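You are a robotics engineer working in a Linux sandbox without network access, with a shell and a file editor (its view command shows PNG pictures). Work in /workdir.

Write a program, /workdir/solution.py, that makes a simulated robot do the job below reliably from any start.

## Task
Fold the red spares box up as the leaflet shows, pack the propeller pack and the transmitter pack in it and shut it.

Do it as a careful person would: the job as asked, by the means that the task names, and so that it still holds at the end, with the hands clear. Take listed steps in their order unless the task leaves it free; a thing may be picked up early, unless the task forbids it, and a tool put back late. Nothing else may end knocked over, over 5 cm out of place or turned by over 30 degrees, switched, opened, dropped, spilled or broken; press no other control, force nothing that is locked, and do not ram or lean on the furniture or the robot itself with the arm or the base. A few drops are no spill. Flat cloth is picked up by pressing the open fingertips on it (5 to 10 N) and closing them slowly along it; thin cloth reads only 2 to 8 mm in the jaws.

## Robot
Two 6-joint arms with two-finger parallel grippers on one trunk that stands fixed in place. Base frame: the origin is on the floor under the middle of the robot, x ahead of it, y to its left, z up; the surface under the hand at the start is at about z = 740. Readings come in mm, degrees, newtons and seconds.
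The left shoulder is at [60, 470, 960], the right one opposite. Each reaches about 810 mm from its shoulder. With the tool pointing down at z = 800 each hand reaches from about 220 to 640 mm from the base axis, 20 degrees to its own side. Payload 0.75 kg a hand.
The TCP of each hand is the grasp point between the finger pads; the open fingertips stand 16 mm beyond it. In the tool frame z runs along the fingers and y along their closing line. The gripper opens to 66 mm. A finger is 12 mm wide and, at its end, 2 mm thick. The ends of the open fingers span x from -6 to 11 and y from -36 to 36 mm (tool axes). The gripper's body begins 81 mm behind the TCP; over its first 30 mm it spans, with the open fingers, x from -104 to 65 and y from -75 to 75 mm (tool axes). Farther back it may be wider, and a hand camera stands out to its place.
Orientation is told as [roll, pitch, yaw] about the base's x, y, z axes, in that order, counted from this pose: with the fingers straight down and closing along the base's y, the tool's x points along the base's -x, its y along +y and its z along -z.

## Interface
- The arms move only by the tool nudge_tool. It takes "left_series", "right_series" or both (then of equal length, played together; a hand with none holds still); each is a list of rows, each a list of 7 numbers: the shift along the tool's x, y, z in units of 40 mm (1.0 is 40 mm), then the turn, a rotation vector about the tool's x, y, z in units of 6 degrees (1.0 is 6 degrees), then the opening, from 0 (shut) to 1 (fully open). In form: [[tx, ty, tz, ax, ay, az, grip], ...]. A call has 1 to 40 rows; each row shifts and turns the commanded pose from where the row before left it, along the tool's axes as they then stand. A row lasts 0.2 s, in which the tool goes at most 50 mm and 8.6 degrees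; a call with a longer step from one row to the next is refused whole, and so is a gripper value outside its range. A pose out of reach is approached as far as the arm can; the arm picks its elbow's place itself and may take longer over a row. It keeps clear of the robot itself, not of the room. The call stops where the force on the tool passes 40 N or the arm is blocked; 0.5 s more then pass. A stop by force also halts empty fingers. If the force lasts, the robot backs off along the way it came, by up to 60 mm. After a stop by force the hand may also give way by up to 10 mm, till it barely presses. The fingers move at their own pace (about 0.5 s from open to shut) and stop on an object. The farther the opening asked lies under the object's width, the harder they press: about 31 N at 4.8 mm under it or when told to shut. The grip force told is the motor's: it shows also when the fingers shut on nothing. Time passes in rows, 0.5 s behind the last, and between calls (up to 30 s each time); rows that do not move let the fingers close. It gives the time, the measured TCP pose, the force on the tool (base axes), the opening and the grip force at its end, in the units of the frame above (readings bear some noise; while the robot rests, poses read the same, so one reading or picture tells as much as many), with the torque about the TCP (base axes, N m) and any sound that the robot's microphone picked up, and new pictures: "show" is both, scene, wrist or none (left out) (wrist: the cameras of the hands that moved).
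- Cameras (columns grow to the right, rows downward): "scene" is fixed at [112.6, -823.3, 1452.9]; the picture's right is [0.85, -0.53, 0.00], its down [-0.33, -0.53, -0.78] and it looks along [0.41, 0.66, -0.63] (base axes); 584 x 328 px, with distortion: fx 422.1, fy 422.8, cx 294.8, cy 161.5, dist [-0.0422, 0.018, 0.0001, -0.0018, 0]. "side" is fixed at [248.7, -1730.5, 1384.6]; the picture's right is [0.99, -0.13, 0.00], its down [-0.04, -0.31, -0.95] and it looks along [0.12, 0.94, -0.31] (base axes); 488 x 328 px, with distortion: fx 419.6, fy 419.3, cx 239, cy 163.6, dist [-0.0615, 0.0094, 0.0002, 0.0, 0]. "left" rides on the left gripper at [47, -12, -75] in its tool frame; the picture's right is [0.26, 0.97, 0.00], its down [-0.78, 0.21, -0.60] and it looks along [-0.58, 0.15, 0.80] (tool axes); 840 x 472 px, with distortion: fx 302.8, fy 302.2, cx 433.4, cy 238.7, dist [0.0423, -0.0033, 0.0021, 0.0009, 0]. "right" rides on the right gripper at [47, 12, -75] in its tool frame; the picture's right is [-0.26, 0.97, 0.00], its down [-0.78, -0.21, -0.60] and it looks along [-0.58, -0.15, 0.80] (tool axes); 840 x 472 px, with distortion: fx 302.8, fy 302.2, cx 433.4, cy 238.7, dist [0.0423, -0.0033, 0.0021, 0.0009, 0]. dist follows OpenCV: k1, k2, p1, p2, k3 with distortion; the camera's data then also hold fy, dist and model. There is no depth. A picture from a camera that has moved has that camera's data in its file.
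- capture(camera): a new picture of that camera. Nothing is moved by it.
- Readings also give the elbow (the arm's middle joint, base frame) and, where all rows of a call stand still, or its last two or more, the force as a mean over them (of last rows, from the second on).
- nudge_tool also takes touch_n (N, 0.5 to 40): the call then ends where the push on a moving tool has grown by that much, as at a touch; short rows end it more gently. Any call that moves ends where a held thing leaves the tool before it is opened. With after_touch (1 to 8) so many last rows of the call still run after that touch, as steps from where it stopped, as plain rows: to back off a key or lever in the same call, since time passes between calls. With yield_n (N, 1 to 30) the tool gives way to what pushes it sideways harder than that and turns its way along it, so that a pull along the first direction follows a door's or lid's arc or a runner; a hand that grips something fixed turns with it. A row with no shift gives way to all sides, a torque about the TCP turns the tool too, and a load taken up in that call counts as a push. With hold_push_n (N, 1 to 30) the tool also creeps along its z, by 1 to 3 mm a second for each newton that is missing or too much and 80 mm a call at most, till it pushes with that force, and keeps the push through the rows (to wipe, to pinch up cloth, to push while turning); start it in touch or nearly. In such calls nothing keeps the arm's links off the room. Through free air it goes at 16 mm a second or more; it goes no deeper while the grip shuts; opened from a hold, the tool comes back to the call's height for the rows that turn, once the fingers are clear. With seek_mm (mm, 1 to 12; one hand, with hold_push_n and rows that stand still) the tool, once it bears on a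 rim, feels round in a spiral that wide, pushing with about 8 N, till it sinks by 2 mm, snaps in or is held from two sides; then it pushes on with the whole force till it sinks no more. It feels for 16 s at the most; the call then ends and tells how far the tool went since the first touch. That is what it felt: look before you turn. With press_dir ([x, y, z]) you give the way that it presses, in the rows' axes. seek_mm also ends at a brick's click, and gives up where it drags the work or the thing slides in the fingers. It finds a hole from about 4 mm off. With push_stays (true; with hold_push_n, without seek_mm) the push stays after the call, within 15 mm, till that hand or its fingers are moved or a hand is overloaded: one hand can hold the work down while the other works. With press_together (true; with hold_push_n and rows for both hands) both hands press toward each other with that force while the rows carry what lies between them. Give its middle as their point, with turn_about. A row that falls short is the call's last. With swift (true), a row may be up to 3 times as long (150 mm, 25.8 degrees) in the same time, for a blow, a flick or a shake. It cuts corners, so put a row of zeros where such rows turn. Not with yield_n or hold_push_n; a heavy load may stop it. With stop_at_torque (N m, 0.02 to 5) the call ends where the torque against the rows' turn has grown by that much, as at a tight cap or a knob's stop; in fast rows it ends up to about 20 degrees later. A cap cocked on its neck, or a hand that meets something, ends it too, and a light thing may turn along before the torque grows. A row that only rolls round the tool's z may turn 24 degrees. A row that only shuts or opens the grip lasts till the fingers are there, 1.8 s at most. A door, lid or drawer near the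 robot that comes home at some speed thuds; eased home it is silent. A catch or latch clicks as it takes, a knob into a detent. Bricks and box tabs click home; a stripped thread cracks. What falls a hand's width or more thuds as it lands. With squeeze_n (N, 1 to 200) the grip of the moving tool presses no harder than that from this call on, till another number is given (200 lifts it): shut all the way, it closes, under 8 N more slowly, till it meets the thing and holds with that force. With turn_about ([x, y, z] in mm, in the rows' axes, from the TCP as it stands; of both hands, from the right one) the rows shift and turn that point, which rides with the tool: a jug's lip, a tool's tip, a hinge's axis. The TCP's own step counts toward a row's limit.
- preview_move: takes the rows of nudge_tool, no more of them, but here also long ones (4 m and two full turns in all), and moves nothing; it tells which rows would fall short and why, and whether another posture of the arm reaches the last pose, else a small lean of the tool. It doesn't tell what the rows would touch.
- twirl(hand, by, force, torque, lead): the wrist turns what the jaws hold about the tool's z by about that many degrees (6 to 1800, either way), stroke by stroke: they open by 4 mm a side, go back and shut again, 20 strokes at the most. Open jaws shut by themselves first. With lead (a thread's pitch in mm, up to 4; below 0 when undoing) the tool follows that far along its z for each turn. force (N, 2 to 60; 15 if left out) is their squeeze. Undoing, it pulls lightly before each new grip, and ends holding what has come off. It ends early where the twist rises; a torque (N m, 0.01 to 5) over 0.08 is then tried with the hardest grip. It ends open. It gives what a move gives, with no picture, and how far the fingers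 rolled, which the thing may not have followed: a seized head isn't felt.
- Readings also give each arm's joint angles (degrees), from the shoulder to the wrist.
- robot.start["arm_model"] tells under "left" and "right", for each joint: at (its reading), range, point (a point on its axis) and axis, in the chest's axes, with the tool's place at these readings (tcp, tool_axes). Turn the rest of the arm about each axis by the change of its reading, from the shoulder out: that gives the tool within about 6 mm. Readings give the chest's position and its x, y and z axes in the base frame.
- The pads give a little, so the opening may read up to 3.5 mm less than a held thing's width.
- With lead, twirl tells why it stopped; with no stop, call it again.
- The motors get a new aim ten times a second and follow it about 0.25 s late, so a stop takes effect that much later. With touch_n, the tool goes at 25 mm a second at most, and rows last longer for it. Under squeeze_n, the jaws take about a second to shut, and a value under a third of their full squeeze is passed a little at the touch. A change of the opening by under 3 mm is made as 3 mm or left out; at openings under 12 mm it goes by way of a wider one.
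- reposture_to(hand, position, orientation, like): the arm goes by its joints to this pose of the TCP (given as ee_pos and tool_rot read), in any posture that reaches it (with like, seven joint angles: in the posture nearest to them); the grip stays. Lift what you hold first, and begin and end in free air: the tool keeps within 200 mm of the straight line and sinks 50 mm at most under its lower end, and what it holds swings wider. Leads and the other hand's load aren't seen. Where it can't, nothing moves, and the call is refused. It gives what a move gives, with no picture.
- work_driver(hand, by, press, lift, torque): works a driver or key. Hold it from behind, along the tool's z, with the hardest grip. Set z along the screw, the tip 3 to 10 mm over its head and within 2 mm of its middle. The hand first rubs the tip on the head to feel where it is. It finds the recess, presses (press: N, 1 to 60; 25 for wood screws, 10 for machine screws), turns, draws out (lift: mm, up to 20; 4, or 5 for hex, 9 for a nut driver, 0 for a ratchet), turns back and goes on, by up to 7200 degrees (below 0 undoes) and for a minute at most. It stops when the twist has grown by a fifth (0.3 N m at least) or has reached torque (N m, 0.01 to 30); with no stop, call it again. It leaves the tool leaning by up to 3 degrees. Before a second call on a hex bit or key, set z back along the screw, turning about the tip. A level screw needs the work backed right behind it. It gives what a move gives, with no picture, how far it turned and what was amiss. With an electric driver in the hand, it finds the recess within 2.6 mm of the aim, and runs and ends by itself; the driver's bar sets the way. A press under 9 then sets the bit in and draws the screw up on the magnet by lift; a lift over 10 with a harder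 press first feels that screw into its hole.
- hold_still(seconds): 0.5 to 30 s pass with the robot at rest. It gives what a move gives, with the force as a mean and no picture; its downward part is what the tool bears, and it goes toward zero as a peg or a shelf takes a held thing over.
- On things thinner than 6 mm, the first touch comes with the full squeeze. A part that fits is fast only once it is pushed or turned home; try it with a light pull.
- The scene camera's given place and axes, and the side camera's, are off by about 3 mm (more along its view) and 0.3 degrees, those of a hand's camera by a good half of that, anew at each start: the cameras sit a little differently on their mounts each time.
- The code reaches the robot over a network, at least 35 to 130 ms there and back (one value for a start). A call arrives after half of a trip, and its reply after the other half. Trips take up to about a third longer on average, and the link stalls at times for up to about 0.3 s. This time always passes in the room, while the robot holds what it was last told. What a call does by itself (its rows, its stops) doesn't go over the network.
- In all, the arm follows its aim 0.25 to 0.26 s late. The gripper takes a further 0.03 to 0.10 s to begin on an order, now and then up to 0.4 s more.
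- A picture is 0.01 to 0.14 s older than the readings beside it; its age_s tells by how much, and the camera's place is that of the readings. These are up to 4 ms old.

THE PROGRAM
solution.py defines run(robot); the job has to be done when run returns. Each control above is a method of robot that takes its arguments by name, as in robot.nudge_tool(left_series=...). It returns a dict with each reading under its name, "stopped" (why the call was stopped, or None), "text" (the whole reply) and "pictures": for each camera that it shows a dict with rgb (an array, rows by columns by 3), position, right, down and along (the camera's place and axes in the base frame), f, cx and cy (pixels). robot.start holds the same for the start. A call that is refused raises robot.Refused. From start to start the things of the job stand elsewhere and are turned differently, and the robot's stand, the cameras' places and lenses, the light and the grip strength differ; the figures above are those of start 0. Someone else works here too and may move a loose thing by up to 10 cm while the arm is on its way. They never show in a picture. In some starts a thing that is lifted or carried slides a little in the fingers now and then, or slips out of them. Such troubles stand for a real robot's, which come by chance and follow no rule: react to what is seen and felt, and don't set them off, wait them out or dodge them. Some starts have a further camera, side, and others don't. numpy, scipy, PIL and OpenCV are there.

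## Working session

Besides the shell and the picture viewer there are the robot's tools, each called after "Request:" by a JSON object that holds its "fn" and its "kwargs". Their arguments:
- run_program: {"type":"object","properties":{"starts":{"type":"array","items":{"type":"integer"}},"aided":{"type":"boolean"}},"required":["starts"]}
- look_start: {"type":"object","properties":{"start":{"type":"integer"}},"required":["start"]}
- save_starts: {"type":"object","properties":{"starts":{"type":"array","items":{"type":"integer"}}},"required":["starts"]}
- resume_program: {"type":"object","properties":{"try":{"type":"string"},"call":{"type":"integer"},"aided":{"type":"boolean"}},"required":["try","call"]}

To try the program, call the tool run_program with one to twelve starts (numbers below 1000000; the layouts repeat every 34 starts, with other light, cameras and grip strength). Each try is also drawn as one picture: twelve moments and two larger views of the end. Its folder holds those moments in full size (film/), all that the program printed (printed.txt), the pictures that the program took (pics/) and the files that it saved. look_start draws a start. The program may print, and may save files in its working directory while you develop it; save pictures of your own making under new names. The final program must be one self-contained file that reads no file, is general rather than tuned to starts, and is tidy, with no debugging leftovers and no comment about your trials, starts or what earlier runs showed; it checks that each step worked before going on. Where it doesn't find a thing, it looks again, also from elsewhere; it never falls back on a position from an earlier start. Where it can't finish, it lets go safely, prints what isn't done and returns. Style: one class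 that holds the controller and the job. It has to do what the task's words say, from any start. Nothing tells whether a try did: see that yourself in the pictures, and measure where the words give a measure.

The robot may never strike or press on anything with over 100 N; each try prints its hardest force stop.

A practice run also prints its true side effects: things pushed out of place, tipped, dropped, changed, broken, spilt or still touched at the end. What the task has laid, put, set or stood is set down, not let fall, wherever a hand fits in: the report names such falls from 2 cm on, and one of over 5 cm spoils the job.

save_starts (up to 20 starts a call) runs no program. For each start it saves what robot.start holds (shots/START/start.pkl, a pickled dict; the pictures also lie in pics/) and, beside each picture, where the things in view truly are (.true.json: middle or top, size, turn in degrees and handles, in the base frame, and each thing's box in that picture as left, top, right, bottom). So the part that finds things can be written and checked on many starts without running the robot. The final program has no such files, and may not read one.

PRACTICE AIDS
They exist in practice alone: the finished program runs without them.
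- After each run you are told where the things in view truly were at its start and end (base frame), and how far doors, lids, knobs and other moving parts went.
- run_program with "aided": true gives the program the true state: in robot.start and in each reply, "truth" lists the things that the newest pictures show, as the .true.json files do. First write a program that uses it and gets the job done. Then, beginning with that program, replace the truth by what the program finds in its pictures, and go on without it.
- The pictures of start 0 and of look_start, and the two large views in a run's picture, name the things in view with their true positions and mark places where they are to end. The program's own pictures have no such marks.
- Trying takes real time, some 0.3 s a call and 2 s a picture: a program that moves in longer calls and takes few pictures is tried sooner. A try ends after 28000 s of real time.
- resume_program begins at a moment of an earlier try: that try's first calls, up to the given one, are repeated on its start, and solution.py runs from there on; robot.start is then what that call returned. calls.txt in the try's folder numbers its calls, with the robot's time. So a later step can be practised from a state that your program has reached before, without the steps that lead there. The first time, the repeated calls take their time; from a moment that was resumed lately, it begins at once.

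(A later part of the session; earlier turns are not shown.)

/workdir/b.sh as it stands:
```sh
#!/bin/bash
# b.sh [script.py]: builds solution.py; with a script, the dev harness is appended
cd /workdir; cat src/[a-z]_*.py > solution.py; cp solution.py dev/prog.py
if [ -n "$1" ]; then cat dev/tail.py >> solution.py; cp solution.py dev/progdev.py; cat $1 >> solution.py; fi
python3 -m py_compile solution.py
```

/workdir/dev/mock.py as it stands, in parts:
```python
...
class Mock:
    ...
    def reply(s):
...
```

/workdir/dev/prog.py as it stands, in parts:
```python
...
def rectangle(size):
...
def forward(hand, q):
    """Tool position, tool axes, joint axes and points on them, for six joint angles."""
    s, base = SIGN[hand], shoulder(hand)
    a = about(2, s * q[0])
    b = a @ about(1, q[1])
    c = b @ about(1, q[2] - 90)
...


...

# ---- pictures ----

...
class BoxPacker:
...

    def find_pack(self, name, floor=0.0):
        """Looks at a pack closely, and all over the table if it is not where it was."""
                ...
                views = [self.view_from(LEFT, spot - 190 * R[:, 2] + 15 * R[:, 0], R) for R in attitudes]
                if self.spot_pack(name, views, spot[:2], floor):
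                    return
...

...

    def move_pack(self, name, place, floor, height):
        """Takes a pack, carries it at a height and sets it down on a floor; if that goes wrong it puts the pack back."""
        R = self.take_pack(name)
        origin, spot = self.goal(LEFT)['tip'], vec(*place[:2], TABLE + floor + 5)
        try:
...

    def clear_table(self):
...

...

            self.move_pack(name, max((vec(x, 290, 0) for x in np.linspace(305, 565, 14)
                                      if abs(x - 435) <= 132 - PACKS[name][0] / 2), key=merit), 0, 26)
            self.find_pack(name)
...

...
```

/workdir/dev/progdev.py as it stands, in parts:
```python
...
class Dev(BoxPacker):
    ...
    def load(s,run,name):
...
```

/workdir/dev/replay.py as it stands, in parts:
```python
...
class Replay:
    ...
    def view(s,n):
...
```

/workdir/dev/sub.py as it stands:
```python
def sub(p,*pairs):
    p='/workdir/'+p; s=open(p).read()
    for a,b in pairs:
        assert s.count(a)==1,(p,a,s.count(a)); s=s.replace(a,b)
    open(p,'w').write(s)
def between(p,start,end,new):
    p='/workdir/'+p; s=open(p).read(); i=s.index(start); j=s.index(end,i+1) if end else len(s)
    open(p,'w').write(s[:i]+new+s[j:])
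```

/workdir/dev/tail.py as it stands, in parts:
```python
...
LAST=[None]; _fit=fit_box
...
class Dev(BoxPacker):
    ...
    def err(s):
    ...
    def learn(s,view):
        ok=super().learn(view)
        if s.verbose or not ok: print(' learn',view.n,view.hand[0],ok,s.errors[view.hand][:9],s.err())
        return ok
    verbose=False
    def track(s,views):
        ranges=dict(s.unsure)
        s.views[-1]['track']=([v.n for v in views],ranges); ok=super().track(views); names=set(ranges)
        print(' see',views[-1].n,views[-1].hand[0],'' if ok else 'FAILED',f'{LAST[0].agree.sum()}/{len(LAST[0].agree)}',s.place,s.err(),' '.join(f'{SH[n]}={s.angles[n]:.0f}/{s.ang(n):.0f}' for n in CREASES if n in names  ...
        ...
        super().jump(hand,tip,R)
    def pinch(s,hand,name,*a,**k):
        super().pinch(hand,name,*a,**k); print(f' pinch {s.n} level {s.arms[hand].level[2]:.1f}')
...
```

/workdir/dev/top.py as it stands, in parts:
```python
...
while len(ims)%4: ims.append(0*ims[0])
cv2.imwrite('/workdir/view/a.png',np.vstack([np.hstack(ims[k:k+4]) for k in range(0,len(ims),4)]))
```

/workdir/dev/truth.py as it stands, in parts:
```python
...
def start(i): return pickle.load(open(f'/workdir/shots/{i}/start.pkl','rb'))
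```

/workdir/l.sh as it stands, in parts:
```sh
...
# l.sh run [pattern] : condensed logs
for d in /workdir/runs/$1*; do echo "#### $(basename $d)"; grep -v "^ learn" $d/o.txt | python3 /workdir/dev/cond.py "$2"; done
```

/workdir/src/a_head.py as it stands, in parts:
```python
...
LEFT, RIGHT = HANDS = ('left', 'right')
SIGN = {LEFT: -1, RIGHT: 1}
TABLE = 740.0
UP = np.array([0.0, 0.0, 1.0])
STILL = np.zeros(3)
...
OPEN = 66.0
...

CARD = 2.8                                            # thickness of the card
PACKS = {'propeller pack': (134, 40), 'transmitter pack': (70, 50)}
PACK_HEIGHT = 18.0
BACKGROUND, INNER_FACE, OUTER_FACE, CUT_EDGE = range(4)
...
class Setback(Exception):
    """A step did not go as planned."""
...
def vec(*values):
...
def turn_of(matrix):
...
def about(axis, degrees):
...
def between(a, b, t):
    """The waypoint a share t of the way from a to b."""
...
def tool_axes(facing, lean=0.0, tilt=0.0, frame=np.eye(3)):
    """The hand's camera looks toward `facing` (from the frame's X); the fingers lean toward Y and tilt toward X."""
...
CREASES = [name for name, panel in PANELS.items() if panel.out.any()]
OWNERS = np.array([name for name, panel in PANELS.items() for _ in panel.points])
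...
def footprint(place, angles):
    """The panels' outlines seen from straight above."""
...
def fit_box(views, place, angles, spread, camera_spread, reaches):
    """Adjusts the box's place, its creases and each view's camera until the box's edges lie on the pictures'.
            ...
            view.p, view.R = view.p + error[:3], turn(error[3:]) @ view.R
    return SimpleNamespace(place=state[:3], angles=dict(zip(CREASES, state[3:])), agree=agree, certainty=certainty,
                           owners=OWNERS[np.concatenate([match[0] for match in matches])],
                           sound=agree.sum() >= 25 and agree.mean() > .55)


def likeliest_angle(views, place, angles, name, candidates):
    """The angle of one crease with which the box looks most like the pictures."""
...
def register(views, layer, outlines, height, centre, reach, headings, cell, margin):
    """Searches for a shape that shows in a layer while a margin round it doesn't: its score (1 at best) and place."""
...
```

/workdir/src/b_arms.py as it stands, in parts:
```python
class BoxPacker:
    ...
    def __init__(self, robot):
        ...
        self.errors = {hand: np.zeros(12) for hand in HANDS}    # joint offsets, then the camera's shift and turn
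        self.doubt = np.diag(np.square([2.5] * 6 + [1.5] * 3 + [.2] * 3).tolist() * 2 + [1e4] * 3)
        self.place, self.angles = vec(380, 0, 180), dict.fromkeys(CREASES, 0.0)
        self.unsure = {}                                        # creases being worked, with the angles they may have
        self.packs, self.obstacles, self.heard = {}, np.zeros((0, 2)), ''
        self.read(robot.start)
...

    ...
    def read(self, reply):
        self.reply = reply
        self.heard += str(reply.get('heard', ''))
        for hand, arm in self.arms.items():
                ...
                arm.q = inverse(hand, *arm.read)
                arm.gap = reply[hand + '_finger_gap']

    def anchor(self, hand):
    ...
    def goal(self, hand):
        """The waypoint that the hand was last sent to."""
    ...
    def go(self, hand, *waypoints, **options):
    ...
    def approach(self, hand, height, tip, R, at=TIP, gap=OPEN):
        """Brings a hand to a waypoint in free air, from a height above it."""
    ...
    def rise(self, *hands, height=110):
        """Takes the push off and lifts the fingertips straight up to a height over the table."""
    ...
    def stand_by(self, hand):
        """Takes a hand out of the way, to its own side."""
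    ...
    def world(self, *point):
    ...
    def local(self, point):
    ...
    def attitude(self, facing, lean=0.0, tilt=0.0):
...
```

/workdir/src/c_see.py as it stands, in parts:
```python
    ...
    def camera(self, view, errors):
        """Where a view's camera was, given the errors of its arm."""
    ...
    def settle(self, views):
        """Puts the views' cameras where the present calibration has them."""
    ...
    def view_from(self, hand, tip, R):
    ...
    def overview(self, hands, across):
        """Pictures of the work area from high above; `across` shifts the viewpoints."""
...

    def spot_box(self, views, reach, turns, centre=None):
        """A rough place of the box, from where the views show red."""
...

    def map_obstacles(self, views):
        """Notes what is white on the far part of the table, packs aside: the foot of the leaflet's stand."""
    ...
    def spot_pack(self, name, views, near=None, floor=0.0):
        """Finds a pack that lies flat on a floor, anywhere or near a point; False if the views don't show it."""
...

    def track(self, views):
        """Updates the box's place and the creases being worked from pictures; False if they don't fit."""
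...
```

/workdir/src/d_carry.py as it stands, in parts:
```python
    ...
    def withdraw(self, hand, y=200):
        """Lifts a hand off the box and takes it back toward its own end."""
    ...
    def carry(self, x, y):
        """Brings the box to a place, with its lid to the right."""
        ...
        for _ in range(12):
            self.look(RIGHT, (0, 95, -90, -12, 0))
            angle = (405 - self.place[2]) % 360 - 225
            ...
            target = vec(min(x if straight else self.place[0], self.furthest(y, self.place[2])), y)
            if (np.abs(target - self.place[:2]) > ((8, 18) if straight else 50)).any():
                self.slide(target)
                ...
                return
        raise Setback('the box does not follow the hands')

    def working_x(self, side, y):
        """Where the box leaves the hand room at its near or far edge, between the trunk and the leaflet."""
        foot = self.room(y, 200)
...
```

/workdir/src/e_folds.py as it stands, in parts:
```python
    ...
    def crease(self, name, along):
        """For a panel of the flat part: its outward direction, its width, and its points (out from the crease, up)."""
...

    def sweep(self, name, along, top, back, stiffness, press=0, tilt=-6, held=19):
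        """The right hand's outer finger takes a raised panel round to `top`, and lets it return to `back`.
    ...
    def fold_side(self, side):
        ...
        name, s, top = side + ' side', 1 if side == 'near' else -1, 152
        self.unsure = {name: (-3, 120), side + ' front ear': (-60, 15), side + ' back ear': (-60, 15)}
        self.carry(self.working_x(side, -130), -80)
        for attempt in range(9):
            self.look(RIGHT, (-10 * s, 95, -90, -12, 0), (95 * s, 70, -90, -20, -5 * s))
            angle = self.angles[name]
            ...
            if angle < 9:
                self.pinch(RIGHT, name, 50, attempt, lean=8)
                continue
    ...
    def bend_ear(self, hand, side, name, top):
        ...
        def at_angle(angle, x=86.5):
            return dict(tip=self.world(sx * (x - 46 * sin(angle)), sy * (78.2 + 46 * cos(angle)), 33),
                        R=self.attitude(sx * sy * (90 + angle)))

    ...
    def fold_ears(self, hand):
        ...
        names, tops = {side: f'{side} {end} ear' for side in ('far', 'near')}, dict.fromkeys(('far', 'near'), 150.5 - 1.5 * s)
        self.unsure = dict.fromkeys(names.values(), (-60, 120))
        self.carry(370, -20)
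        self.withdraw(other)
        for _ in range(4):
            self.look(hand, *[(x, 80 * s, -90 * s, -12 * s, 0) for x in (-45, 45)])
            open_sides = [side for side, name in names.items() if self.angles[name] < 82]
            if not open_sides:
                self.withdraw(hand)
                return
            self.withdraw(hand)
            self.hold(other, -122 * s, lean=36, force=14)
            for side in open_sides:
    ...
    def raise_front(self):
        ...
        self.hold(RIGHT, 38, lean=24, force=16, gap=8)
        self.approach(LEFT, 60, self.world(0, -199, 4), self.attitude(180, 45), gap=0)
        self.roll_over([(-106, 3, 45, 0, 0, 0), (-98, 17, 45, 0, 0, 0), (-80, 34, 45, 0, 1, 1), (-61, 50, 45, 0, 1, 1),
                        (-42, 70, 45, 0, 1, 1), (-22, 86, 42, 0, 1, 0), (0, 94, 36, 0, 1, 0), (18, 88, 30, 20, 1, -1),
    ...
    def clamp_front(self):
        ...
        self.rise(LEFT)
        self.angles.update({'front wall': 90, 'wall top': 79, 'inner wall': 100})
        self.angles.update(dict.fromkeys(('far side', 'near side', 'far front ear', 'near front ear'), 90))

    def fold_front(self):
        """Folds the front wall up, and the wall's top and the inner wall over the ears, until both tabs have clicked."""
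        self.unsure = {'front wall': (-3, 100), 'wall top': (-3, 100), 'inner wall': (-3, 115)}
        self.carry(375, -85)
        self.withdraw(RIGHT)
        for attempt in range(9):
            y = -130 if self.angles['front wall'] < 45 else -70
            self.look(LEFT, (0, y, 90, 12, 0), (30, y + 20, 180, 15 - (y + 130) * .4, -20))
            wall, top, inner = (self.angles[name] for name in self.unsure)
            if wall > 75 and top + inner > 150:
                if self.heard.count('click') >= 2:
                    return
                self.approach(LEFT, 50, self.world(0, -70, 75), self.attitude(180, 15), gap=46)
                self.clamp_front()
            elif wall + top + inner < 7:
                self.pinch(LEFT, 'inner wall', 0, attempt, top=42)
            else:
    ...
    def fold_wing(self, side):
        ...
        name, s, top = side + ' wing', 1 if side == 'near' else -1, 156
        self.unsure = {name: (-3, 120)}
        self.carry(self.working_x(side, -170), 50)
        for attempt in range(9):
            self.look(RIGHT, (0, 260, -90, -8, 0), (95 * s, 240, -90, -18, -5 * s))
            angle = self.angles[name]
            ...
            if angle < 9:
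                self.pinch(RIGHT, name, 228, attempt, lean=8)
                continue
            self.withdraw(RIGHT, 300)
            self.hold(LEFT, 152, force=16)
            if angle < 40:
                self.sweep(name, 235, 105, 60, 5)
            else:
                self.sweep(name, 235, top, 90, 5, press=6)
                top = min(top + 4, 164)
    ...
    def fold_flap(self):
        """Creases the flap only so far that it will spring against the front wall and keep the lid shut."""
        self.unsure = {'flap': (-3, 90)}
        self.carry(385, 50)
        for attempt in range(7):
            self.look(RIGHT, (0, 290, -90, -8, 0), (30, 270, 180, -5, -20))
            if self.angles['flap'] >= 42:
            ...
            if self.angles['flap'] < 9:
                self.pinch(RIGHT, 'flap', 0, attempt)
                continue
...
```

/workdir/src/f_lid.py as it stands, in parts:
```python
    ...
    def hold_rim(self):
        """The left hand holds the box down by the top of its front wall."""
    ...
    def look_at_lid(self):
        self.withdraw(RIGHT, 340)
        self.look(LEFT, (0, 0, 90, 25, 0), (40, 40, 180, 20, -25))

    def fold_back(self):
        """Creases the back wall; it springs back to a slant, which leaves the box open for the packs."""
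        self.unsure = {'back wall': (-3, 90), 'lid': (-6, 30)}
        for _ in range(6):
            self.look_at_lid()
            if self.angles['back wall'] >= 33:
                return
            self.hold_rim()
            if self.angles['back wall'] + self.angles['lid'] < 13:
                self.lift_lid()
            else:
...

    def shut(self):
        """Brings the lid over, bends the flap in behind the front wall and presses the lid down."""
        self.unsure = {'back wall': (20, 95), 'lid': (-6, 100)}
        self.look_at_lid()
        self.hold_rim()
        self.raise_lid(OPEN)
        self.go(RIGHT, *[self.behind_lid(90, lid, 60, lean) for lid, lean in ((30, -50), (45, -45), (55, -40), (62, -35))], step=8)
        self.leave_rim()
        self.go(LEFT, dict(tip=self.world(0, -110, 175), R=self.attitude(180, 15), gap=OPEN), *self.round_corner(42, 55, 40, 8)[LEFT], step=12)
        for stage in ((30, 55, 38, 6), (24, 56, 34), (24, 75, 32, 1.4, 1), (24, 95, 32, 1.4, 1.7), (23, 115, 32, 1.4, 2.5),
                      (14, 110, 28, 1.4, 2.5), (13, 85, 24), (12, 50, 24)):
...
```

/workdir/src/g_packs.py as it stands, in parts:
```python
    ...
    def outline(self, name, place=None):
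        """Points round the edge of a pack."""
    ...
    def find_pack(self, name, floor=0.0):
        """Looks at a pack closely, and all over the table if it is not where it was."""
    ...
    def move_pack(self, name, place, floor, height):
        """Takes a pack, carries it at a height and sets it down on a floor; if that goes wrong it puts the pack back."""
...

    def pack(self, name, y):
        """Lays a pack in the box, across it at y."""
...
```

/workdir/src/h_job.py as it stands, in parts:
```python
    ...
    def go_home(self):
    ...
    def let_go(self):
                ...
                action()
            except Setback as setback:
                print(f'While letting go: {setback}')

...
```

```bash
cd /workdir && ls shots | tr '\n' ' '; python3 - <<'E'
import json,glob
import numpy as np
for s in range(34):
    fs=glob.glob(f'shots/{s}/**/*.true.json',recursive=True)
    T={}
    for f in fs:
        d=json.load(open(f))
        for t in (d if isinstance(d,list) else d.get('things',d.get('truth',[]))): T[t['name']]=t
    o=''
    for n,t in T.items():
        if 'box ' in n: continue
        c=t.get('centre',t.get('top'))
        o+=f" | {n[:12]} {np.round(c[:2]).astype(int).tolist()} {t.get('yaw',0):.0f}"
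    print(s,o)
E
```

```text
0 1 10 11 12 13 14 15 16 17 18 19 2 20 21 22 23 24 25 26 27 28 29 3 30 31 32 33 4 5 6 7 8 9 0  | red spares b [416, -175] -149 | propeller pa [345, 149] 150 | transmitter  [458, 193] 88
1  | red spares b [435, -259] 149 | propeller pa [382, -32] 23 | transmitter  [521, 53] 95
2  | red spares b [337, -56] 145 | propeller pa [344, 374] -38 | transmitter  [581, 108] -172
3  | red spares b [403, -62] 159 | propeller pa [376, 247] -141 | transmitter  [662, 207] -172
4  | red spares b [373, -287] 172 | propeller pa [405, 110] 171 | transmitter  [403, -30] -34
5  | red spares b [394, -178] -154 | propeller pa [315, 162] 5 | transmitter  [456, 80] 68
6  | red spares b [334, -41] 156 | propeller pa [364, 238] 10 | transmitter  [541, 210] -61
7  | red spares b [299, -236] 158 | propeller pa [549, -39] 113 | transmitter  [370, 136] 38 | leaflet [630, -414] -91
8  | red spares b [327, -109] 155 | propeller pa [317, 254] 31 | transmitter  [465, 102] 18 | tape dispens [713, 360] -94
9  | red spares b [406, -132] -155 | propeller pa [360, 151] 33 | transmitter  [543, 118] 115
10  | red spares b [341, -106] 168 | propeller pa [345, 148] -171 | transmitter  [516, 170] 66 | leaflet [672, -197] -88
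11  | red spares b [455, -167] -159 | propeller pa [332, 204] -63 | transmitter  [450, 106] 51
12  | red spares b [446, -74] 172 | propeller pa [309, 161] 103 | transmitter  [410, 247] 24
13  | red spares b [464, 21] 179 | propeller pa [343, 286] 35 | transmitter  [496, 297] -170
14  | red spares b [369, -49] -176 | propeller pa [397, 247] 138 | transmitter  [582, 200] 108
15  | red spares b [329, -73] 144 | propeller pa [356, 269] -176 | transmitter  [537, 142] 128
16  | red spares b [368, -221] 173 | propeller pa [316, 164] 95 | transmitter  [487, 165] 66
17  | red spares b [361, -15] 180 | propeller pa [392, 272] -150 | transmitter  [654, 157] 97
18  | red spares b [433, -203] -164 | propeller pa [355, 113] -39 | transmitter  [507, 98] -11
19  | red spares b [275, -72] -167 | propeller pa [358, 225] 77 | transmitter  [497, 49] 176
20  | red spares b [283, -68] -172 | propeller pa [446, 273] -82 | transmitter  [305, 186] 75
21  | red spares b [385, -5] 167 | propeller pa [381, 248] 151 | transmitter  [587, 132] -147
22  | red spares b [444, -284] 174 | propeller pa [418, 110] -99 | transmitter  [591, -23] -15
23  | red spares b [364, -22] 162 | propeller pa [317, 266] 91 | transmitter  [484, 220] -110
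24  | red spares b [353, -25] 165 | propeller pa [331, 219] 167 | transmitter  [330, 345] 40
25  | red spares b [434, -121] 157 | propeller pa [466, 186] 133 | transmitter  [644, 167] -36
26  | red spares b [298, -176] 171 | propeller pa [403, 114] 130 | transmitter  [513, 53] -105 | leaflet [675, -232] -99
27  | red spares b [341, -60] -160 | propeller pa [357, 230] 12 | transmitter  [587, 234] 169
28  | red spares b [336, -156] -168 | propeller pa [290, 180] 91 | transmitter  [455, 88] 44
29  | red spares b [332, -168] 166 | propeller pa [534, 200] 149 | transmitter  [401, 137] -176 | leaflet [669, -238] -107
30  | red spares b [379, -126] -170 | propeller pa [584, 45] -56 | transmitter  [455, 199] -81
31  | red spares b [445, -293] 15 | propeller pa [379, 124] 32 | transmitter  [559, 94] 149
32  | red spares b [275, -46] 164 | propeller pa [552, 103] 130 | transmitter  [372, 228] -44
33  | red spares b [395, -134] 170 | propeller pa [442, 208] -157 | transmitter  [436, 107] 167
```

View /workdir/start0/pics/000_scene.png

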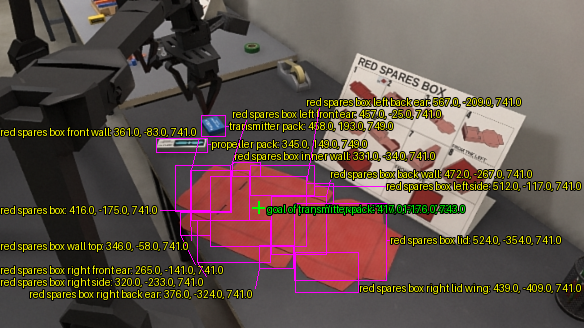

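```bash
cd /workdir && cat > /tmp/m1.py <<'E'
import pickle,cv2,numpy as np
tiles=[]
for s in range(34):
    st=pickle.load(open(f'shots/{s}/start.pkl','rb'))
    cell=3.5
    xs=np.arange(850,150,-cell); ys=np.arange(700,50,-cell)
    X,Y=np.meshgrid(xs,ys,indexing='ij'); P=np.dstack([X,Y,np.full(X.shape,742.)])
    out=np.zeros(X.shape+(3,),np.uint8)
    for cam in ('scene','left'):
        p=st['pictures'][cam]; R=np.column_stack([p[k] for k in('right','down','along')])
        q=(P-np.array(p['position']))@R
        K=np.array([[p['f'],0,p['cx']],[0,p['fy'],p['cy']],[0,0,1]])
        uv=cv2.projectPoints(q.reshape(-1,1,3),np.zeros(3),np.zeros(3),K,np.array(p['dist'],float))[0].reshape(X.shape+(2,)).astype(np.float32)
        im=cv2.remap(np.ascontiguousarray(p['rgb']),uv,None,cv2.INTER_LINEAR)
        m=(im.sum(2)>0)&(np.abs(q[...,0]/q[...,2])<1.5)&(q[...,2]>0)
        out[m]=im[m]
    f=lambda x,y:(int((700-y)/cell),int((850-x)/cell))
    cv2.rectangle(out,f(300,265),f(570,385),(255,255,0),1)
    cv2.putText(out,str(s),(2,14),0,.5,(0,255,255),1)
    tiles.append(out)
tiles+= [np.zeros_like(tiles[0])]*1
im=np.vstack([np.hstack(tiles[i:i+7]) for i in range(0,35,7)])
cv2.imwrite('view/a.png',im[...,::-1]); print(im.shape)
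E
python3 /tmp/m1.py
```

```text
(1000, 1302, 3)
```

View /workdir/view/a.png

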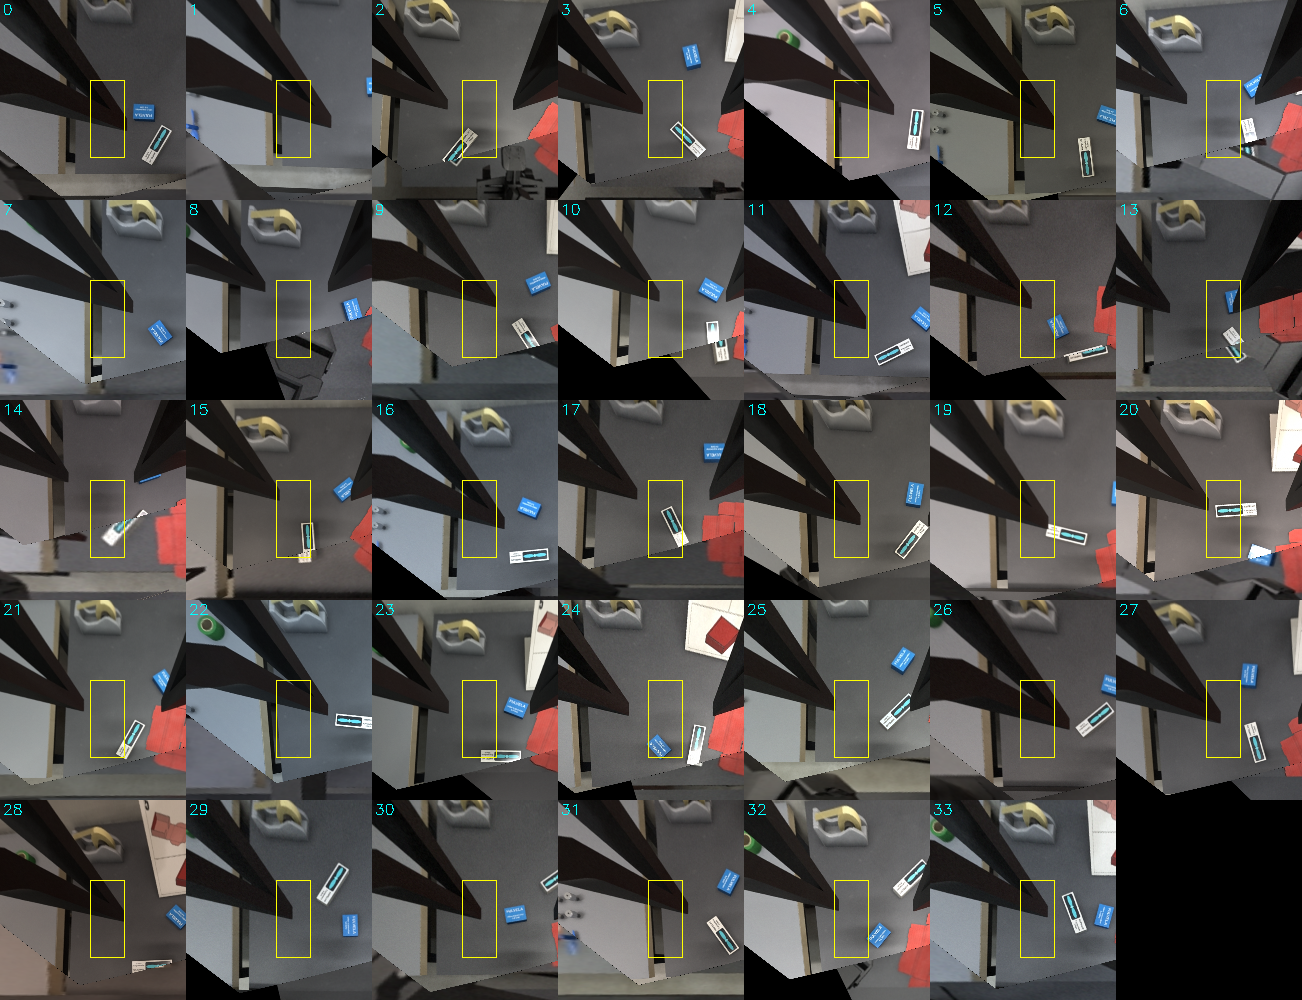

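```bash
cd /workdir && cp -r src src_055 && cat > /tmp/e1.py <<'E'
import sys; sys.path.insert(0,'/workdir/dev')
from sub import sub, between
# ---- arms
sub('src/b_arms.py',
("""        self.doubt = np.diag(np.square([2.5] * 6 + [1.5] * 3 + [.2] * 3).tolist() * 2 + [1e4] * 3)
        self.place, self.angles = vec(380, 0, 180), dict.fromkeys(CREASES, 0.0)
        self.unsure = {}                                        # creases being worked, with the angles they may have
""","""        self.place, self.angles = vec(400, -100, 180), dict.fromkeys(CREASES, 0.0)
        self.station = self.place                               # where the box was last carried to
""") if 'self.doubt' in open('/workdir/src/b_arms.py').read() else ('        self.reply = reply\n','        self.reply = reply\n'),
("""                arm.gap = reply[hand + '_finger_gap']
""","""                arm.gap, arm.force = reply[hand + '_finger_gap'], np.array(reply[hand + '_contact_force'], float)
"""))
E
python3 /tmp/e1.py; grep -n "doubt\|unsure" src/a_head.py src/b_arms.py; tail -22 src/a_head.py; head -8 src/b_arms.py
```

```text
def register(views, layer, outlines, height, centre, reach, headings, cell, margin):
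    """Searches for a shape that shows in a layer while a margin round it doesn't: its score (1 at best) and place."""
    radius = int((max(np.linalg.norm(o, axis=1).max() for o in outlines) + margin) / cell) + 1
    half = np.ceil(np.broadcast_to(reach, 2) / cell).astype(int)
    corner = centre - (half + radius) * cell
    share, seen = from_above(views, layer, corner, 2 * (half + radius) + 1, cell, height)
    evidence = (2 * share - 1) * seen
    x, y = np.meshgrid(*[np.linspace(-1, 1, 2 * n + 1) for n in half])
    best = -np.inf, None
    for heading in headings:
        shape = np.zeros((2 * radius + 1,) * 2, np.uint8)
        for outline in outlines:
            cv2.fillPoly(shape, [np.round((placed(outline, vec(0, 0, heading)) / cell + radius) * 16).astype(np.int32)], 1, shift=4)
        rim = cv2.dilate(shape, np.ones((2 * int(margin / cell) + 1,) * 2)) - shape
        scores = cv2.matchTemplate(evidence, np.float32(shape / shape.sum() - rim / rim.sum()) / 2, cv2.TM_CCORR)
        scores -= .01 * (x ** 2 + y ** 2)
        row, column = np.unravel_index(scores.argmax(), scores.shape)
        if scores[row, column] > best[0]:
            best = scores[row, column], vec(*(centre + (vec(column, row) - half) * cell), heading)
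    return best


class BoxPacker:
    """Controls both arms, keeps track of the box and the packs, and does the job."""

    def __init__(self, robot):
        self.robot = robot
        self.arms = {hand: SimpleNamespace(trim=STILL, level=STILL, at=TIP) for hand in HANDS}
        self.errors = {hand: np.zeros(12) for hand in HANDS}    # joint offsets, then the camera's shift and turn
        self.place, self.angles = vec(400, -100, 180), dict.fromkeys(CREASES, 0.0)
```

```bash
cd /workdir && cat > /tmp/e2.py <<'E'
import sys; sys.path.insert(0,'/workdir/dev')
from sub import sub, between
sub('src/b_arms.py',("""        self.packs, self.obstacles, self.heard""","""        self.doubt = None                                       # covariance of errors and place while calibrating
        self.packs, self.obstacles, self.heard"""))
between('src/c_see.py','    def spot_box(','    def map_obstacles(','''    def spot_box(self, views, centre, reach, turns):
        """The score and the rough place of the box, from where the views show red."""
        outlines = footprint(STILL, self.angles)
        return register(views, 'red', outlines, CARD, centre[:2], reach, self.place[2] + turns, 5, 25)

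    def find_box(self, widest_turn):
        """Looks for the box all over the table, and gives the pictures."""
        self.go_home()
        for across in 0, -110, 110:
            views = self.overview(HANDS, across)
            score, place = self.spot_box(views, vec(400, -100), (250, 550), np.arange(-widest_turn, widest_turn, 4))
            if score > .3:
                self.place = place
                return views
        raise Setback('the box is nowhere to be seen')

    def learn(self, view):
        """Learns the joint offsets, the camera's seat and the place of the flat blank from one picture of it.

        Gives None if the picture tells too little, else whether it agrees with the earlier ones.
        """
        place = self.spot_box([view], self.place, 130, np.arange(-21, 22, 3))[1]
        fit = fit_box([view], place, self.angles, np.zeros(3 + len(CREASES)), (40, 5), (28, 20, 12, 6, 4, 4))
        scatter = np.linalg.inv(fit.certainty) + np.diag(np.square([.5] * 3 + [.12] * 3))
        if fit.agree.sum() < 70 or fit.agree.mean() < .75 or scatter.diagonal()[3:].max() > 9:
            return None
        weigh, trust = (np.linalg.cholesky(np.linalg.inv(covariance)).T for covariance in (scatter, self.doubt))
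        known = np.concatenate([self.errors[LEFT], self.errors[RIGHT], self.place])

        def misfit(x):
            p, R = self.camera(view, x[:12] if view.hand == LEFT else x[12:24])
            Q = about(2, place[2] - x[26])
            error = np.r_[Q @ (p - vec(*x[24:26], 0)) + vec(*place[:2], 0) - view.p, turn_of(Q @ R @ view.R.T)]
            return np.r_[weigh @ error, trust @ (x - known)]

        solution = least_squares(misfit, known)
        if solution.cost > 25:
            return False
        self.errors, self.place = {LEFT: solution.x[:12], RIGHT: solution.x[12:24]}, solution.x[24:]
        self.doubt = np.linalg.inv(solution.jac.T @ solution.jac)
        return True

    def calibrate(self, count):
        """Looks at the flat blank in some postures of the work, since the arms' readings are some degrees off.

        A closing picture from the first arm shows that the blank has not been moved meanwhile.
        """
        before, self.doubt = self.errors, np.diag(np.square(([2.5] * 6 + [1.5] * 3 + [.2] * 3) * 2 + [100] * 3))
        for hand, other, wanted in (LEFT, RIGHT, count), (RIGHT, LEFT, count), (LEFT, RIGHT, 1):
            self.stand_by(other)
            s, verdicts = SIGN[hand], []
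            for x, y, z, facing, lean, tilt in CALIBRATION_POSTURES:
                middle = self.world(0, 70, 0)
                tip = vec(max(middle[0], 360) + x, middle[1] - s * y, TABLE + z)
                verdict = self.learn(self.view_from(hand, tip, tool_axes(s * facing, s * lean, tilt)))
                verdicts += [] if verdict is None else [verdict]
                if sum(verdicts) == wanted or verdicts[-2:] == [False, False]:
                    break
            if sum(verdicts) < min(wanted, 3) or verdicts[-2:] == [False, False]:
                self.errors = before
                raise Setback(f'the {hand} camera does not show the blank as expected')

    def survey(self):
        """Finds the blank, the packs and the leaflet, and calibrates both arms."""
        views = self.find_box(180)
        self.calibrate(3)
        self.settle(views)
        for name in PACKS:
            self.spot_pack(name, views)
        self.map_obstacles(views)

''')
between('src/c_see.py','    def track(',None,'''    def track(self, views, unsure):
        """Updates the box's place from pictures, and the creases in `unsure` within their ranges; False if none fits."""
        place, give = self.place, [6 if name in unsure else 1.2 for name in CREASES]
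        for search in False, True:
            self.settle(views)
            if search:
                place = self.spot_box(views, place, 130, np.arange(-48, 49, 3))[1]
            fit = fit_box(views, place, self.angles, [12, 12, 4] + give, (.3, .05), (28, 16, 8))
            for _ in range(2):
                before = {**self.angles, **{name: fit.angles[name] for name in unsure}}
                angles = dict(before)
                for name, (low, high) in unsure.items():
                    angles[name] = likeliest_angle(views, fit.place, angles, name, np.arange(low, high + 1, 3.0))
                fit = fit_box(views, fit.place, angles, [6, 6, 2] + give, (.8, .08), (8, 4, 4))
                if all(abs(angles[name] - before[name]) < 8 for name in unsure):
                    break
            if fit.agree.sum() >= 25 and fit.agree.mean() > .55:
                self.place = fit.place
                self.angles.update({name: float(np.clip(fit.angles[name], *unsure[name])) for name in unsure})
                return True
        return False

    def look(self, hand, unsure, *viewpoints):
        """Tracks the box with the fingers pointing at (X, Y) as (facing, lean, tilt), from farther off if need be."""
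        for distance in 190, 270:
            views, frame = [], about(2, 180)
            for x, y, *attitude in viewpoints:
                R, target = tool_axes(*attitude, frame=frame), vec(*self.place[:2], TABLE) + frame @ vec(x, y, 0)
                views.append(self.view_from(hand, target - distance * R[:, 2], R))
            if self.track(views, unsure):
                return
        self.rise(*HANDS, height=200)
        self.find_box(88)
        raise Setback('the box is not where or as it should be')
''')
sub('src/a_head.py',
("""                           owners=OWNERS[np.concatenate([match[0] for match in matches])],
                           sound=agree.sum() >= 25 and agree.mean() > .55)""",""),
("""agree=agree, certainty=certainty,
""","""agree=agree, certainty=certainty)"""),
("""

CARD = 2.8 ""","""
CALIBRATION_POSTURES = [                              # x, y and z from the blank's middle; facing, lean and tilt
    (0, 130, 170, 90, 15, 0), (-50, 20, 190, 0, 5, -10), (0, 0, 130, 0, 42, 0), (60, 60, 150, 160, 15, 8),
    (0, 110, 130, 90, 30, 0), (0, -60, 150, -80, 35, 0), (70, 40, 130, 10, 15, 20), (-30, 80, 110, 45, 5, -8)]

CARD = 2.8 """))
sub('src/d_carry.py',
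("self.look(RIGHT, (0, 95, -90, -12, 0))","self.look(RIGHT, {}, (0, 95, -90, -12, 0))"),
("((8, 18) if straight else 50)","((8, 12) if straight else 50)"),
("""            else:
                return
        raise Setback('the box does not follow the hands')
""","""            else:
                self.station = self.place
                return
        raise Setback('the box does not follow the hands')

    def review(self, hand, unsure, *viewpoints):
        \"\"\"Looks at the creases being worked, and brings the box back if it has left the place it was carried to.\"\"\"
        self.look(hand, unsure, *viewpoints)
        if (np.abs(self.place - self.station) > (25, 20, 8)).any():
            self.carry(*self.station[:2])
            self.withdraw(RIGHT, 260)
            self.look(hand, unsure, *viewpoints)
"""))
between('src/e_folds.py','    def pinch(','    def sweep(','''    def pinch(self, hand, name, along, again, top=28):
        """Starts a flat panel: one finger pins the card behind the crease, the other bears on the edge and tips it up."""
        arm, (out, width, point) = self.arms[hand], self.crease(name, along)
        tilted = partial(self.across, hand, name, 0)
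        outer, inner = (partial(finger, tilted(0), way) for way in (out, -out))
        squeeze, weight = (19, 27) if again else (14, 25)

        def distance():
            return (self.tip(hand) - point(0, 0)) @ out

        def tip_up(tilt, more=0.0, **options):
            self.go(hand, dict(R=tilted(tilt), push=arm.push - more * UP), twist=3, rest=False, **options)

        self.approach(hand, 80, point(width + 6, 8), tilted(-5), outer(OPEN))
        self.go(hand, dict(tip=point(width + 6, -3)), dict(push=-2 * UP), step=4, rest=False)
        arm.level = arm.level - np.clip(self.local(self.tip(hand))[2], -4, 4) * UP
        for inward in 3, 8, 12:
            self.go(hand, dict(tip=point(width - inward, 0)), step=3, rest=False)
            if distance() < width - 1.5:
                break
        self.go(hand, dict(tip=point(distance() - 1, 0), R=tilted(-1.7), push=-20 * UP), step=3)
        edge = distance()
        self.go(hand, dict(tip=point(edge, 0), at=outer(OPEN - 2), gap=width + 1), squeeze_n=10)
        self.go(hand, dict(tip=point(edge - arm.gap, CARD), at=inner(arm.gap), R=tilted(-.7), push=arm.push - 3 * out),
                dict(R=tilted(2)), twist=3, rest=False)
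        tip_up(3, np.clip(weight - arm.force[2], -6, 6))
        tip_up(4, np.clip(weight - arm.force[2], -6, 6), squeeze_n=squeeze)
        tip_up(14)
        tip_up(top, min(23 - np.linalg.norm(arm.force), 0))
        arm.at, arm.grip = inner(arm.gap), arm.gap
        pinned = self.goal(hand)['tip']
        self.go(hand, dict(push=-2 * UP), dict(gap=OPEN, at=inner(OPEN), push=STILL), {}, {},
                dict(tip=pinned + 12 * UP + 3 * out), dict(tip=point(width + 8, 45), at=outer(OPEN), R=tilted(0)),
                dict(tip=point(width + 8, 100)))
        self.angles[name] = 12

''')
sub('src/e_folds.py',
("""        self.unsure = {name: (-3, 120), side + ' front ear': (-60, 15), side + ' back ear': (-60, 15)}
""","""        unsure = {name: (-3, 120), side + ' front ear': (-60, 15), side + ' back ear': (-60, 15)}
"""),
("self.look(RIGHT, (-10 * s, 95,","self.review(RIGHT, unsure, (-10 * s, 95,"),
("self.pinch(RIGHT, name, 50, attempt, lean=8)","self.pinch(RIGHT, name, 50, attempt > 0)"),
("""                        R=self.attitude(sx * sy * (90 + angle)))""","""                        R=self.attitude(sx * sy * (90 + max(angle, -12))))"""),
("""        self.unsure = dict.fromkeys(names.values(), (-60, 120))
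        self.carry(370, -20)
""","""        unsure = dict.fromkeys(names.values(), (-60, 120))
        self.carry(370, -20 * s)
"""),
("self.look(hand, *[(x, 80 * s","self.review(hand, unsure, *[(x, 80 * s"),
("""        self.unsure = {'front wall': (-3, 100), 'wall top': (-3, 100), 'inner wall': (-3, 115)}
        self.carry(375, -85)
""","""        unsure = {'front wall': (-3, 100), 'wall top': (-3, 100), 'inner wall': (-3, 115)}
        self.carry(335, -62)
"""),
("self.look(LEFT, (0, y, 90, 12, 0)","self.review(LEFT, unsure, (0, y, 90, 12, 0)"),
("for name in self.unsure)\n            if wall > 75","for name in unsure)\n            if wall > 75"),
("""                if self.heard.count('click') >= 2:
                    return
""","""                if self.heard.count('click') >= 2:
                    self.angles.update(LOCKED_FRONT)
                    return
"""),
("""        self.angles.update({'front wall': 90, 'wall top': 79, 'inner wall': 100})
        self.angles.update(dict.fromkeys(('far side', 'near side', 'far front ear', 'near front ear'), 90))
""","""        self.angles.update(LOCKED_FRONT)
"""),
("self.pinch(LEFT, 'inner wall', 0, attempt, top=42)","self.pinch(LEFT, 'inner wall', 0, attempt > 0, top=34)"),
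("self.attitude(180, 45), gap=0)","self.attitude(180, 42), gap=0)"),
("[(-106, 3, 45, 0, 0, 0), (-98, 17, 45, 0, 0, 0),","[(-106, 3, 42, 0, 0, 0), (-98, 17, 43, 0, 0, 0),"),
("""        self.unsure = {name: (-3, 120)}
        self.carry(self.working_x(side, -170), 50)""","""        self.carry(self.working_x(side, -170), 50)"""),
("self.look(RIGHT, (0, 260, -90, -8, 0)","self.review(RIGHT, {name: (-3, 120)}, (0, 260, -90, -8, 0)"),
("self.pinch(RIGHT, name, 228, attempt, lean=8)","self.pinch(RIGHT, name, 228, attempt > 0)"),
("self.sweep(name, 235, 105, 60, 5)","self.sweep(name, 243, 105, 60, 5)"),
("self.sweep(name, 235, top, 90, 5, press=6)","self.sweep(name, 243, top, 90, 5, press=6)"),
("""        self.unsure = {'flap': (-3, 90)}
""",""),
("self.look(RIGHT, (0, 290, -90, -8, 0)","self.review(RIGHT, {'flap': (-3, 90)}, (0, 290, -90, -8, 0)"),
("self.pinch(RIGHT, 'flap', 0, attempt)","self.pinch(RIGHT, 'flap', 0, attempt > 0)"))
sub('src/a_head.py',("""PACKS = {""","""LOCKED_FRONT = {'front wall': 90, 'wall top': 79, 'inner wall': 100,
                'far side': 90, 'near side': 90, 'far front ear': 90, 'near front ear': 90}
PACKS = {"""))
sub('src/f_lid.py',
("""        self.withdraw(RIGHT, 340)
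        self.look(LEFT, (0, 0, 90, 25, 0), (40, 40, 180, 20, -25))
""","""        \"\"\"Gives the angles of the back wall and the lid.\"\"\"
        self.withdraw(RIGHT, 340)
        self.review(LEFT, {'back wall': (-3, 96), 'lid': (-6, 99)}, (0, 0, 90, 25, 0), (40, 40, 180, 20, -25))
        return self.angles['back wall'], self.angles['lid']
"""),
("""        self.unsure = {'back wall': (-3, 90), 'lid': (-6, 30)}
        for _ in range(6):
            self.look_at_lid()
            if self.angles['back wall'] >= 33:
                return
            self.hold_rim()
            if self.angles['back wall'] + self.angles['lid'] < 13:
""","""        for _ in range(6):
            wall, lid = self.look_at_lid()
            if wall >= 33:
                return
            self.hold_rim()
            if wall + lid < 13:
"""),
("""    def shut(self):
        \"\"\"Brings the lid over, bends the flap in behind the front wall and presses the lid down.\"\"\"
        self.unsure = {'back wall': (20, 95), 'lid': (-6, 100)}
        self.look_at_lid()
""","""    def bring_lid_over(self):
        \"\"\"Brings the lid over, bends the flap in behind the front wall and presses the lid down.\"\"\"
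"""),
("""        self.withdraw(RIGHT, 300)
        self.look(LEFT, (0, -40, 90, 25, 0), (60, -20, 180, 15, -30))
""","""
    def shut(self):
        \"\"\"Shuts the lid until it stays shut with the hands off.\"\"\"
        for _ in range(4):
            wall, lid = self.look_at_lid()
            if wall > 82 and wall + lid > 175:
                return
            self.bring_lid_over()
        raise Setback('the lid does not stay shut')
"""))
sub('src/g_packs.py',("""        for _ in range(4):
            self.look_at_lid()
            self.move_pack(name, vec(*self.world(0, y, 0)[:2], self.place[2]), CARD, 68)
            self.find_pack(name, CARD)
            if (np.abs([self.local(vec(*point, 0))[:2] for point in self.outline(name)]) < (82, 74)).all():
                return
""","""        for _ in range(4):
            self.look_at_lid()
            if name not in self.packs or np.linalg.norm(self.packs[name][:2] - self.place[:2]) > 100 or not self.inside(name):
                self.move_pack(name, vec(*self.world(0, y, 0)[:2], self.place[2]), CARD, 68)
                if not self.inside(name):
                    continue
            return
"""),
("""    def pack(self, name, y):""","""    def inside(self, name):
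        \"\"\"Looks whether a pack lies on the floor of the box.\"\"\"
        self.find_pack(name, CARD)
        return (np.abs([self.local(vec(*point, 0))[:2] for point in self.outline(name)]) < (82, 74)).all()

    def pack(self, name, y):"""))
sub('src/h_job.py',("except Setback as setback:\n                print(f'Setback in","except (Setback, ValueError, ArithmeticError) as setback:\n                print(f'Setback in"))
sub('dev/tail.py',
("""    def track(s,views):
        ranges=dict(s.unsure)
        s.views[-1]['track']=([v.n for v in views],ranges); ok=super().track(views); names=set(ranges)""",
"""    def track(s,views,ranges):
        s.views[-1]['track']=([v.n for v in views],ranges); ok=super().track(views,ranges); names=set(ranges)"""),
("""        if s.verbose or not ok: print(' learn',view.n,view.hand[0],ok,s.errors[view.hand][:9],s.err())""",
"""        if s.verbose or not ok: print(' learn',view.n,view.hand[0],ok,f'{LAST[0].agree.sum()}/{len(LAST[0].agree)}',s.errors[view.hand][:9],s.err())"""))
E
python3 /tmp/e2.py && ./b.sh /tmp/w.py && cat /tmp/w.py dev/cond.py && sed -n '/^def fit_box/,/^def likeliest/p' src/a_head.py | tail -8; grep -n "unsure" src/*.py | grep self.unsure
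```

```text
def script(s): whole(s)
import sys,re
full=sys.argv[1] if len(sys.argv)>1 else ''; buf=[]; k=0
def flush(tag):
    global buf
    if full and str(k) in full.split(','): print('\n'.join(l[:170] for l in buf)); print(tag)
    else:
        out=[]; last=None
        for l in buf:
            if l.startswith(' see'):
                m=re.match(r' see (\d+) (\w) (FAILED)? ?(\d+)/(\d+) \[(.*?)\] e\[(.*?)\](.*)',l); e=[float(x) for x in m[7].split()] if m else [0,0,0]
                if not m: out.append(l[:60]); continue
                a=[x for x in m[8].split()]; keep=[]
                for x in a:
                    mm=re.match(r'(\w+)=(-?\d+)/(-?\d+|nan)',x)
                    if not mm: keep.append(x)
                    elif mm[3]=='nan' or abs(int(mm[2])-int(mm[3]))>4: keep.append(x)
                    elif abs(int(mm[3]))>3: keep.append(mm[1]+mm[3])
                t=' '.join(keep)+(' FAILED' if m[3] else '')+(f' e{e}' if max(abs(e[0]),abs(e[1]))>6 or abs(e[2])>2 else '')
                out.append('.' if t==last or not t else t); last=t
            elif l.startswith(' pack'):
                m=re.search(r'\] \[(.*?)\]',l); e=[abs(float(x)) for x in m[1].split()] if m else [9]
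                out.append(l.split()[2][0] if max(e)<6 else l.strip())
            elif l.startswith(' pinch'): out.append('p'+l.split()[-1])
            else: out.append(re.sub(r"[\[\]',]",'',l.strip())[:150])
        print(tag,' | '.join(out))
    buf=[]
for l in sys.stdin:
    l=l.rstrip()
    if l.startswith('=='): w=l.split(); flush(f'{w[1]}@{w[4]}'); k+=1
    else: buf.append(l)
if buf: flush('end')
        agree = good & (np.abs(offsets(step)) < 1.8)
        state += step
        for view, error in zip(views, step[own:].reshape(-1, 6)):
            view.p, view.R = view.p + error[:3], turn(error[3:]) @ view.R
    return SimpleNamespace(place=state[:3], angles=dict(zip(CREASES, state[3:])), agree=agree, certainty=certainty)


def likeliest_angle(views, place, angles, name, candidates):
```

```bash
cd /workdir && cat > /tmp/e3.py <<'E'
import sys; sys.path.insert(0,'/workdir/dev')
from sub import sub, between
between('src/g_packs.py','    def inside(',None,'''    def pack(self, name, y):
        """Lays a pack in the box, across it at y."""
        for _ in range(5):
            self.look_at_lid()
            self.find_pack(name)
            if all(self.in_box(point) for point in self.outline(name)):
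                return
            self.move_pack(name, vec(*self.world(0, y, 0)[:2], self.place[2]), 68)
        raise Setback(f'the {name} does not lie in the box')
''')
sub('src/g_packs.py',
('''    def find_pack(self, name, floor=0.0):''','''    def in_box(self, point):
        return (np.abs(self.local(vec(*point[:2], 0))[:2]) < (85, 78)).all()

    def find_pack(self, name):'''),
("self.spot_pack(name, views, spot[:2], floor)","self.spot_pack(name, views, spot[:2], CARD * self.in_box(spot))"),
("def move_pack(self, name, place, floor, height):","def move_pack(self, name, place, height):"),
("sets it down on a floor;","sets it down at a place;"),
("vec(*place[:2], TABLE + floor + 5)","vec(*place[:2], TABLE + 5 + CARD * self.in_box(place))"),
("key=merit), 0, 26)","key=merit), 26)"))
E
python3 /tmp/e3.py && ./b.sh /tmp/w.py && python3 -m pyflakes dev/prog.py 2>&1 | head
```

```text
python3.13: No module named pyflakes
```

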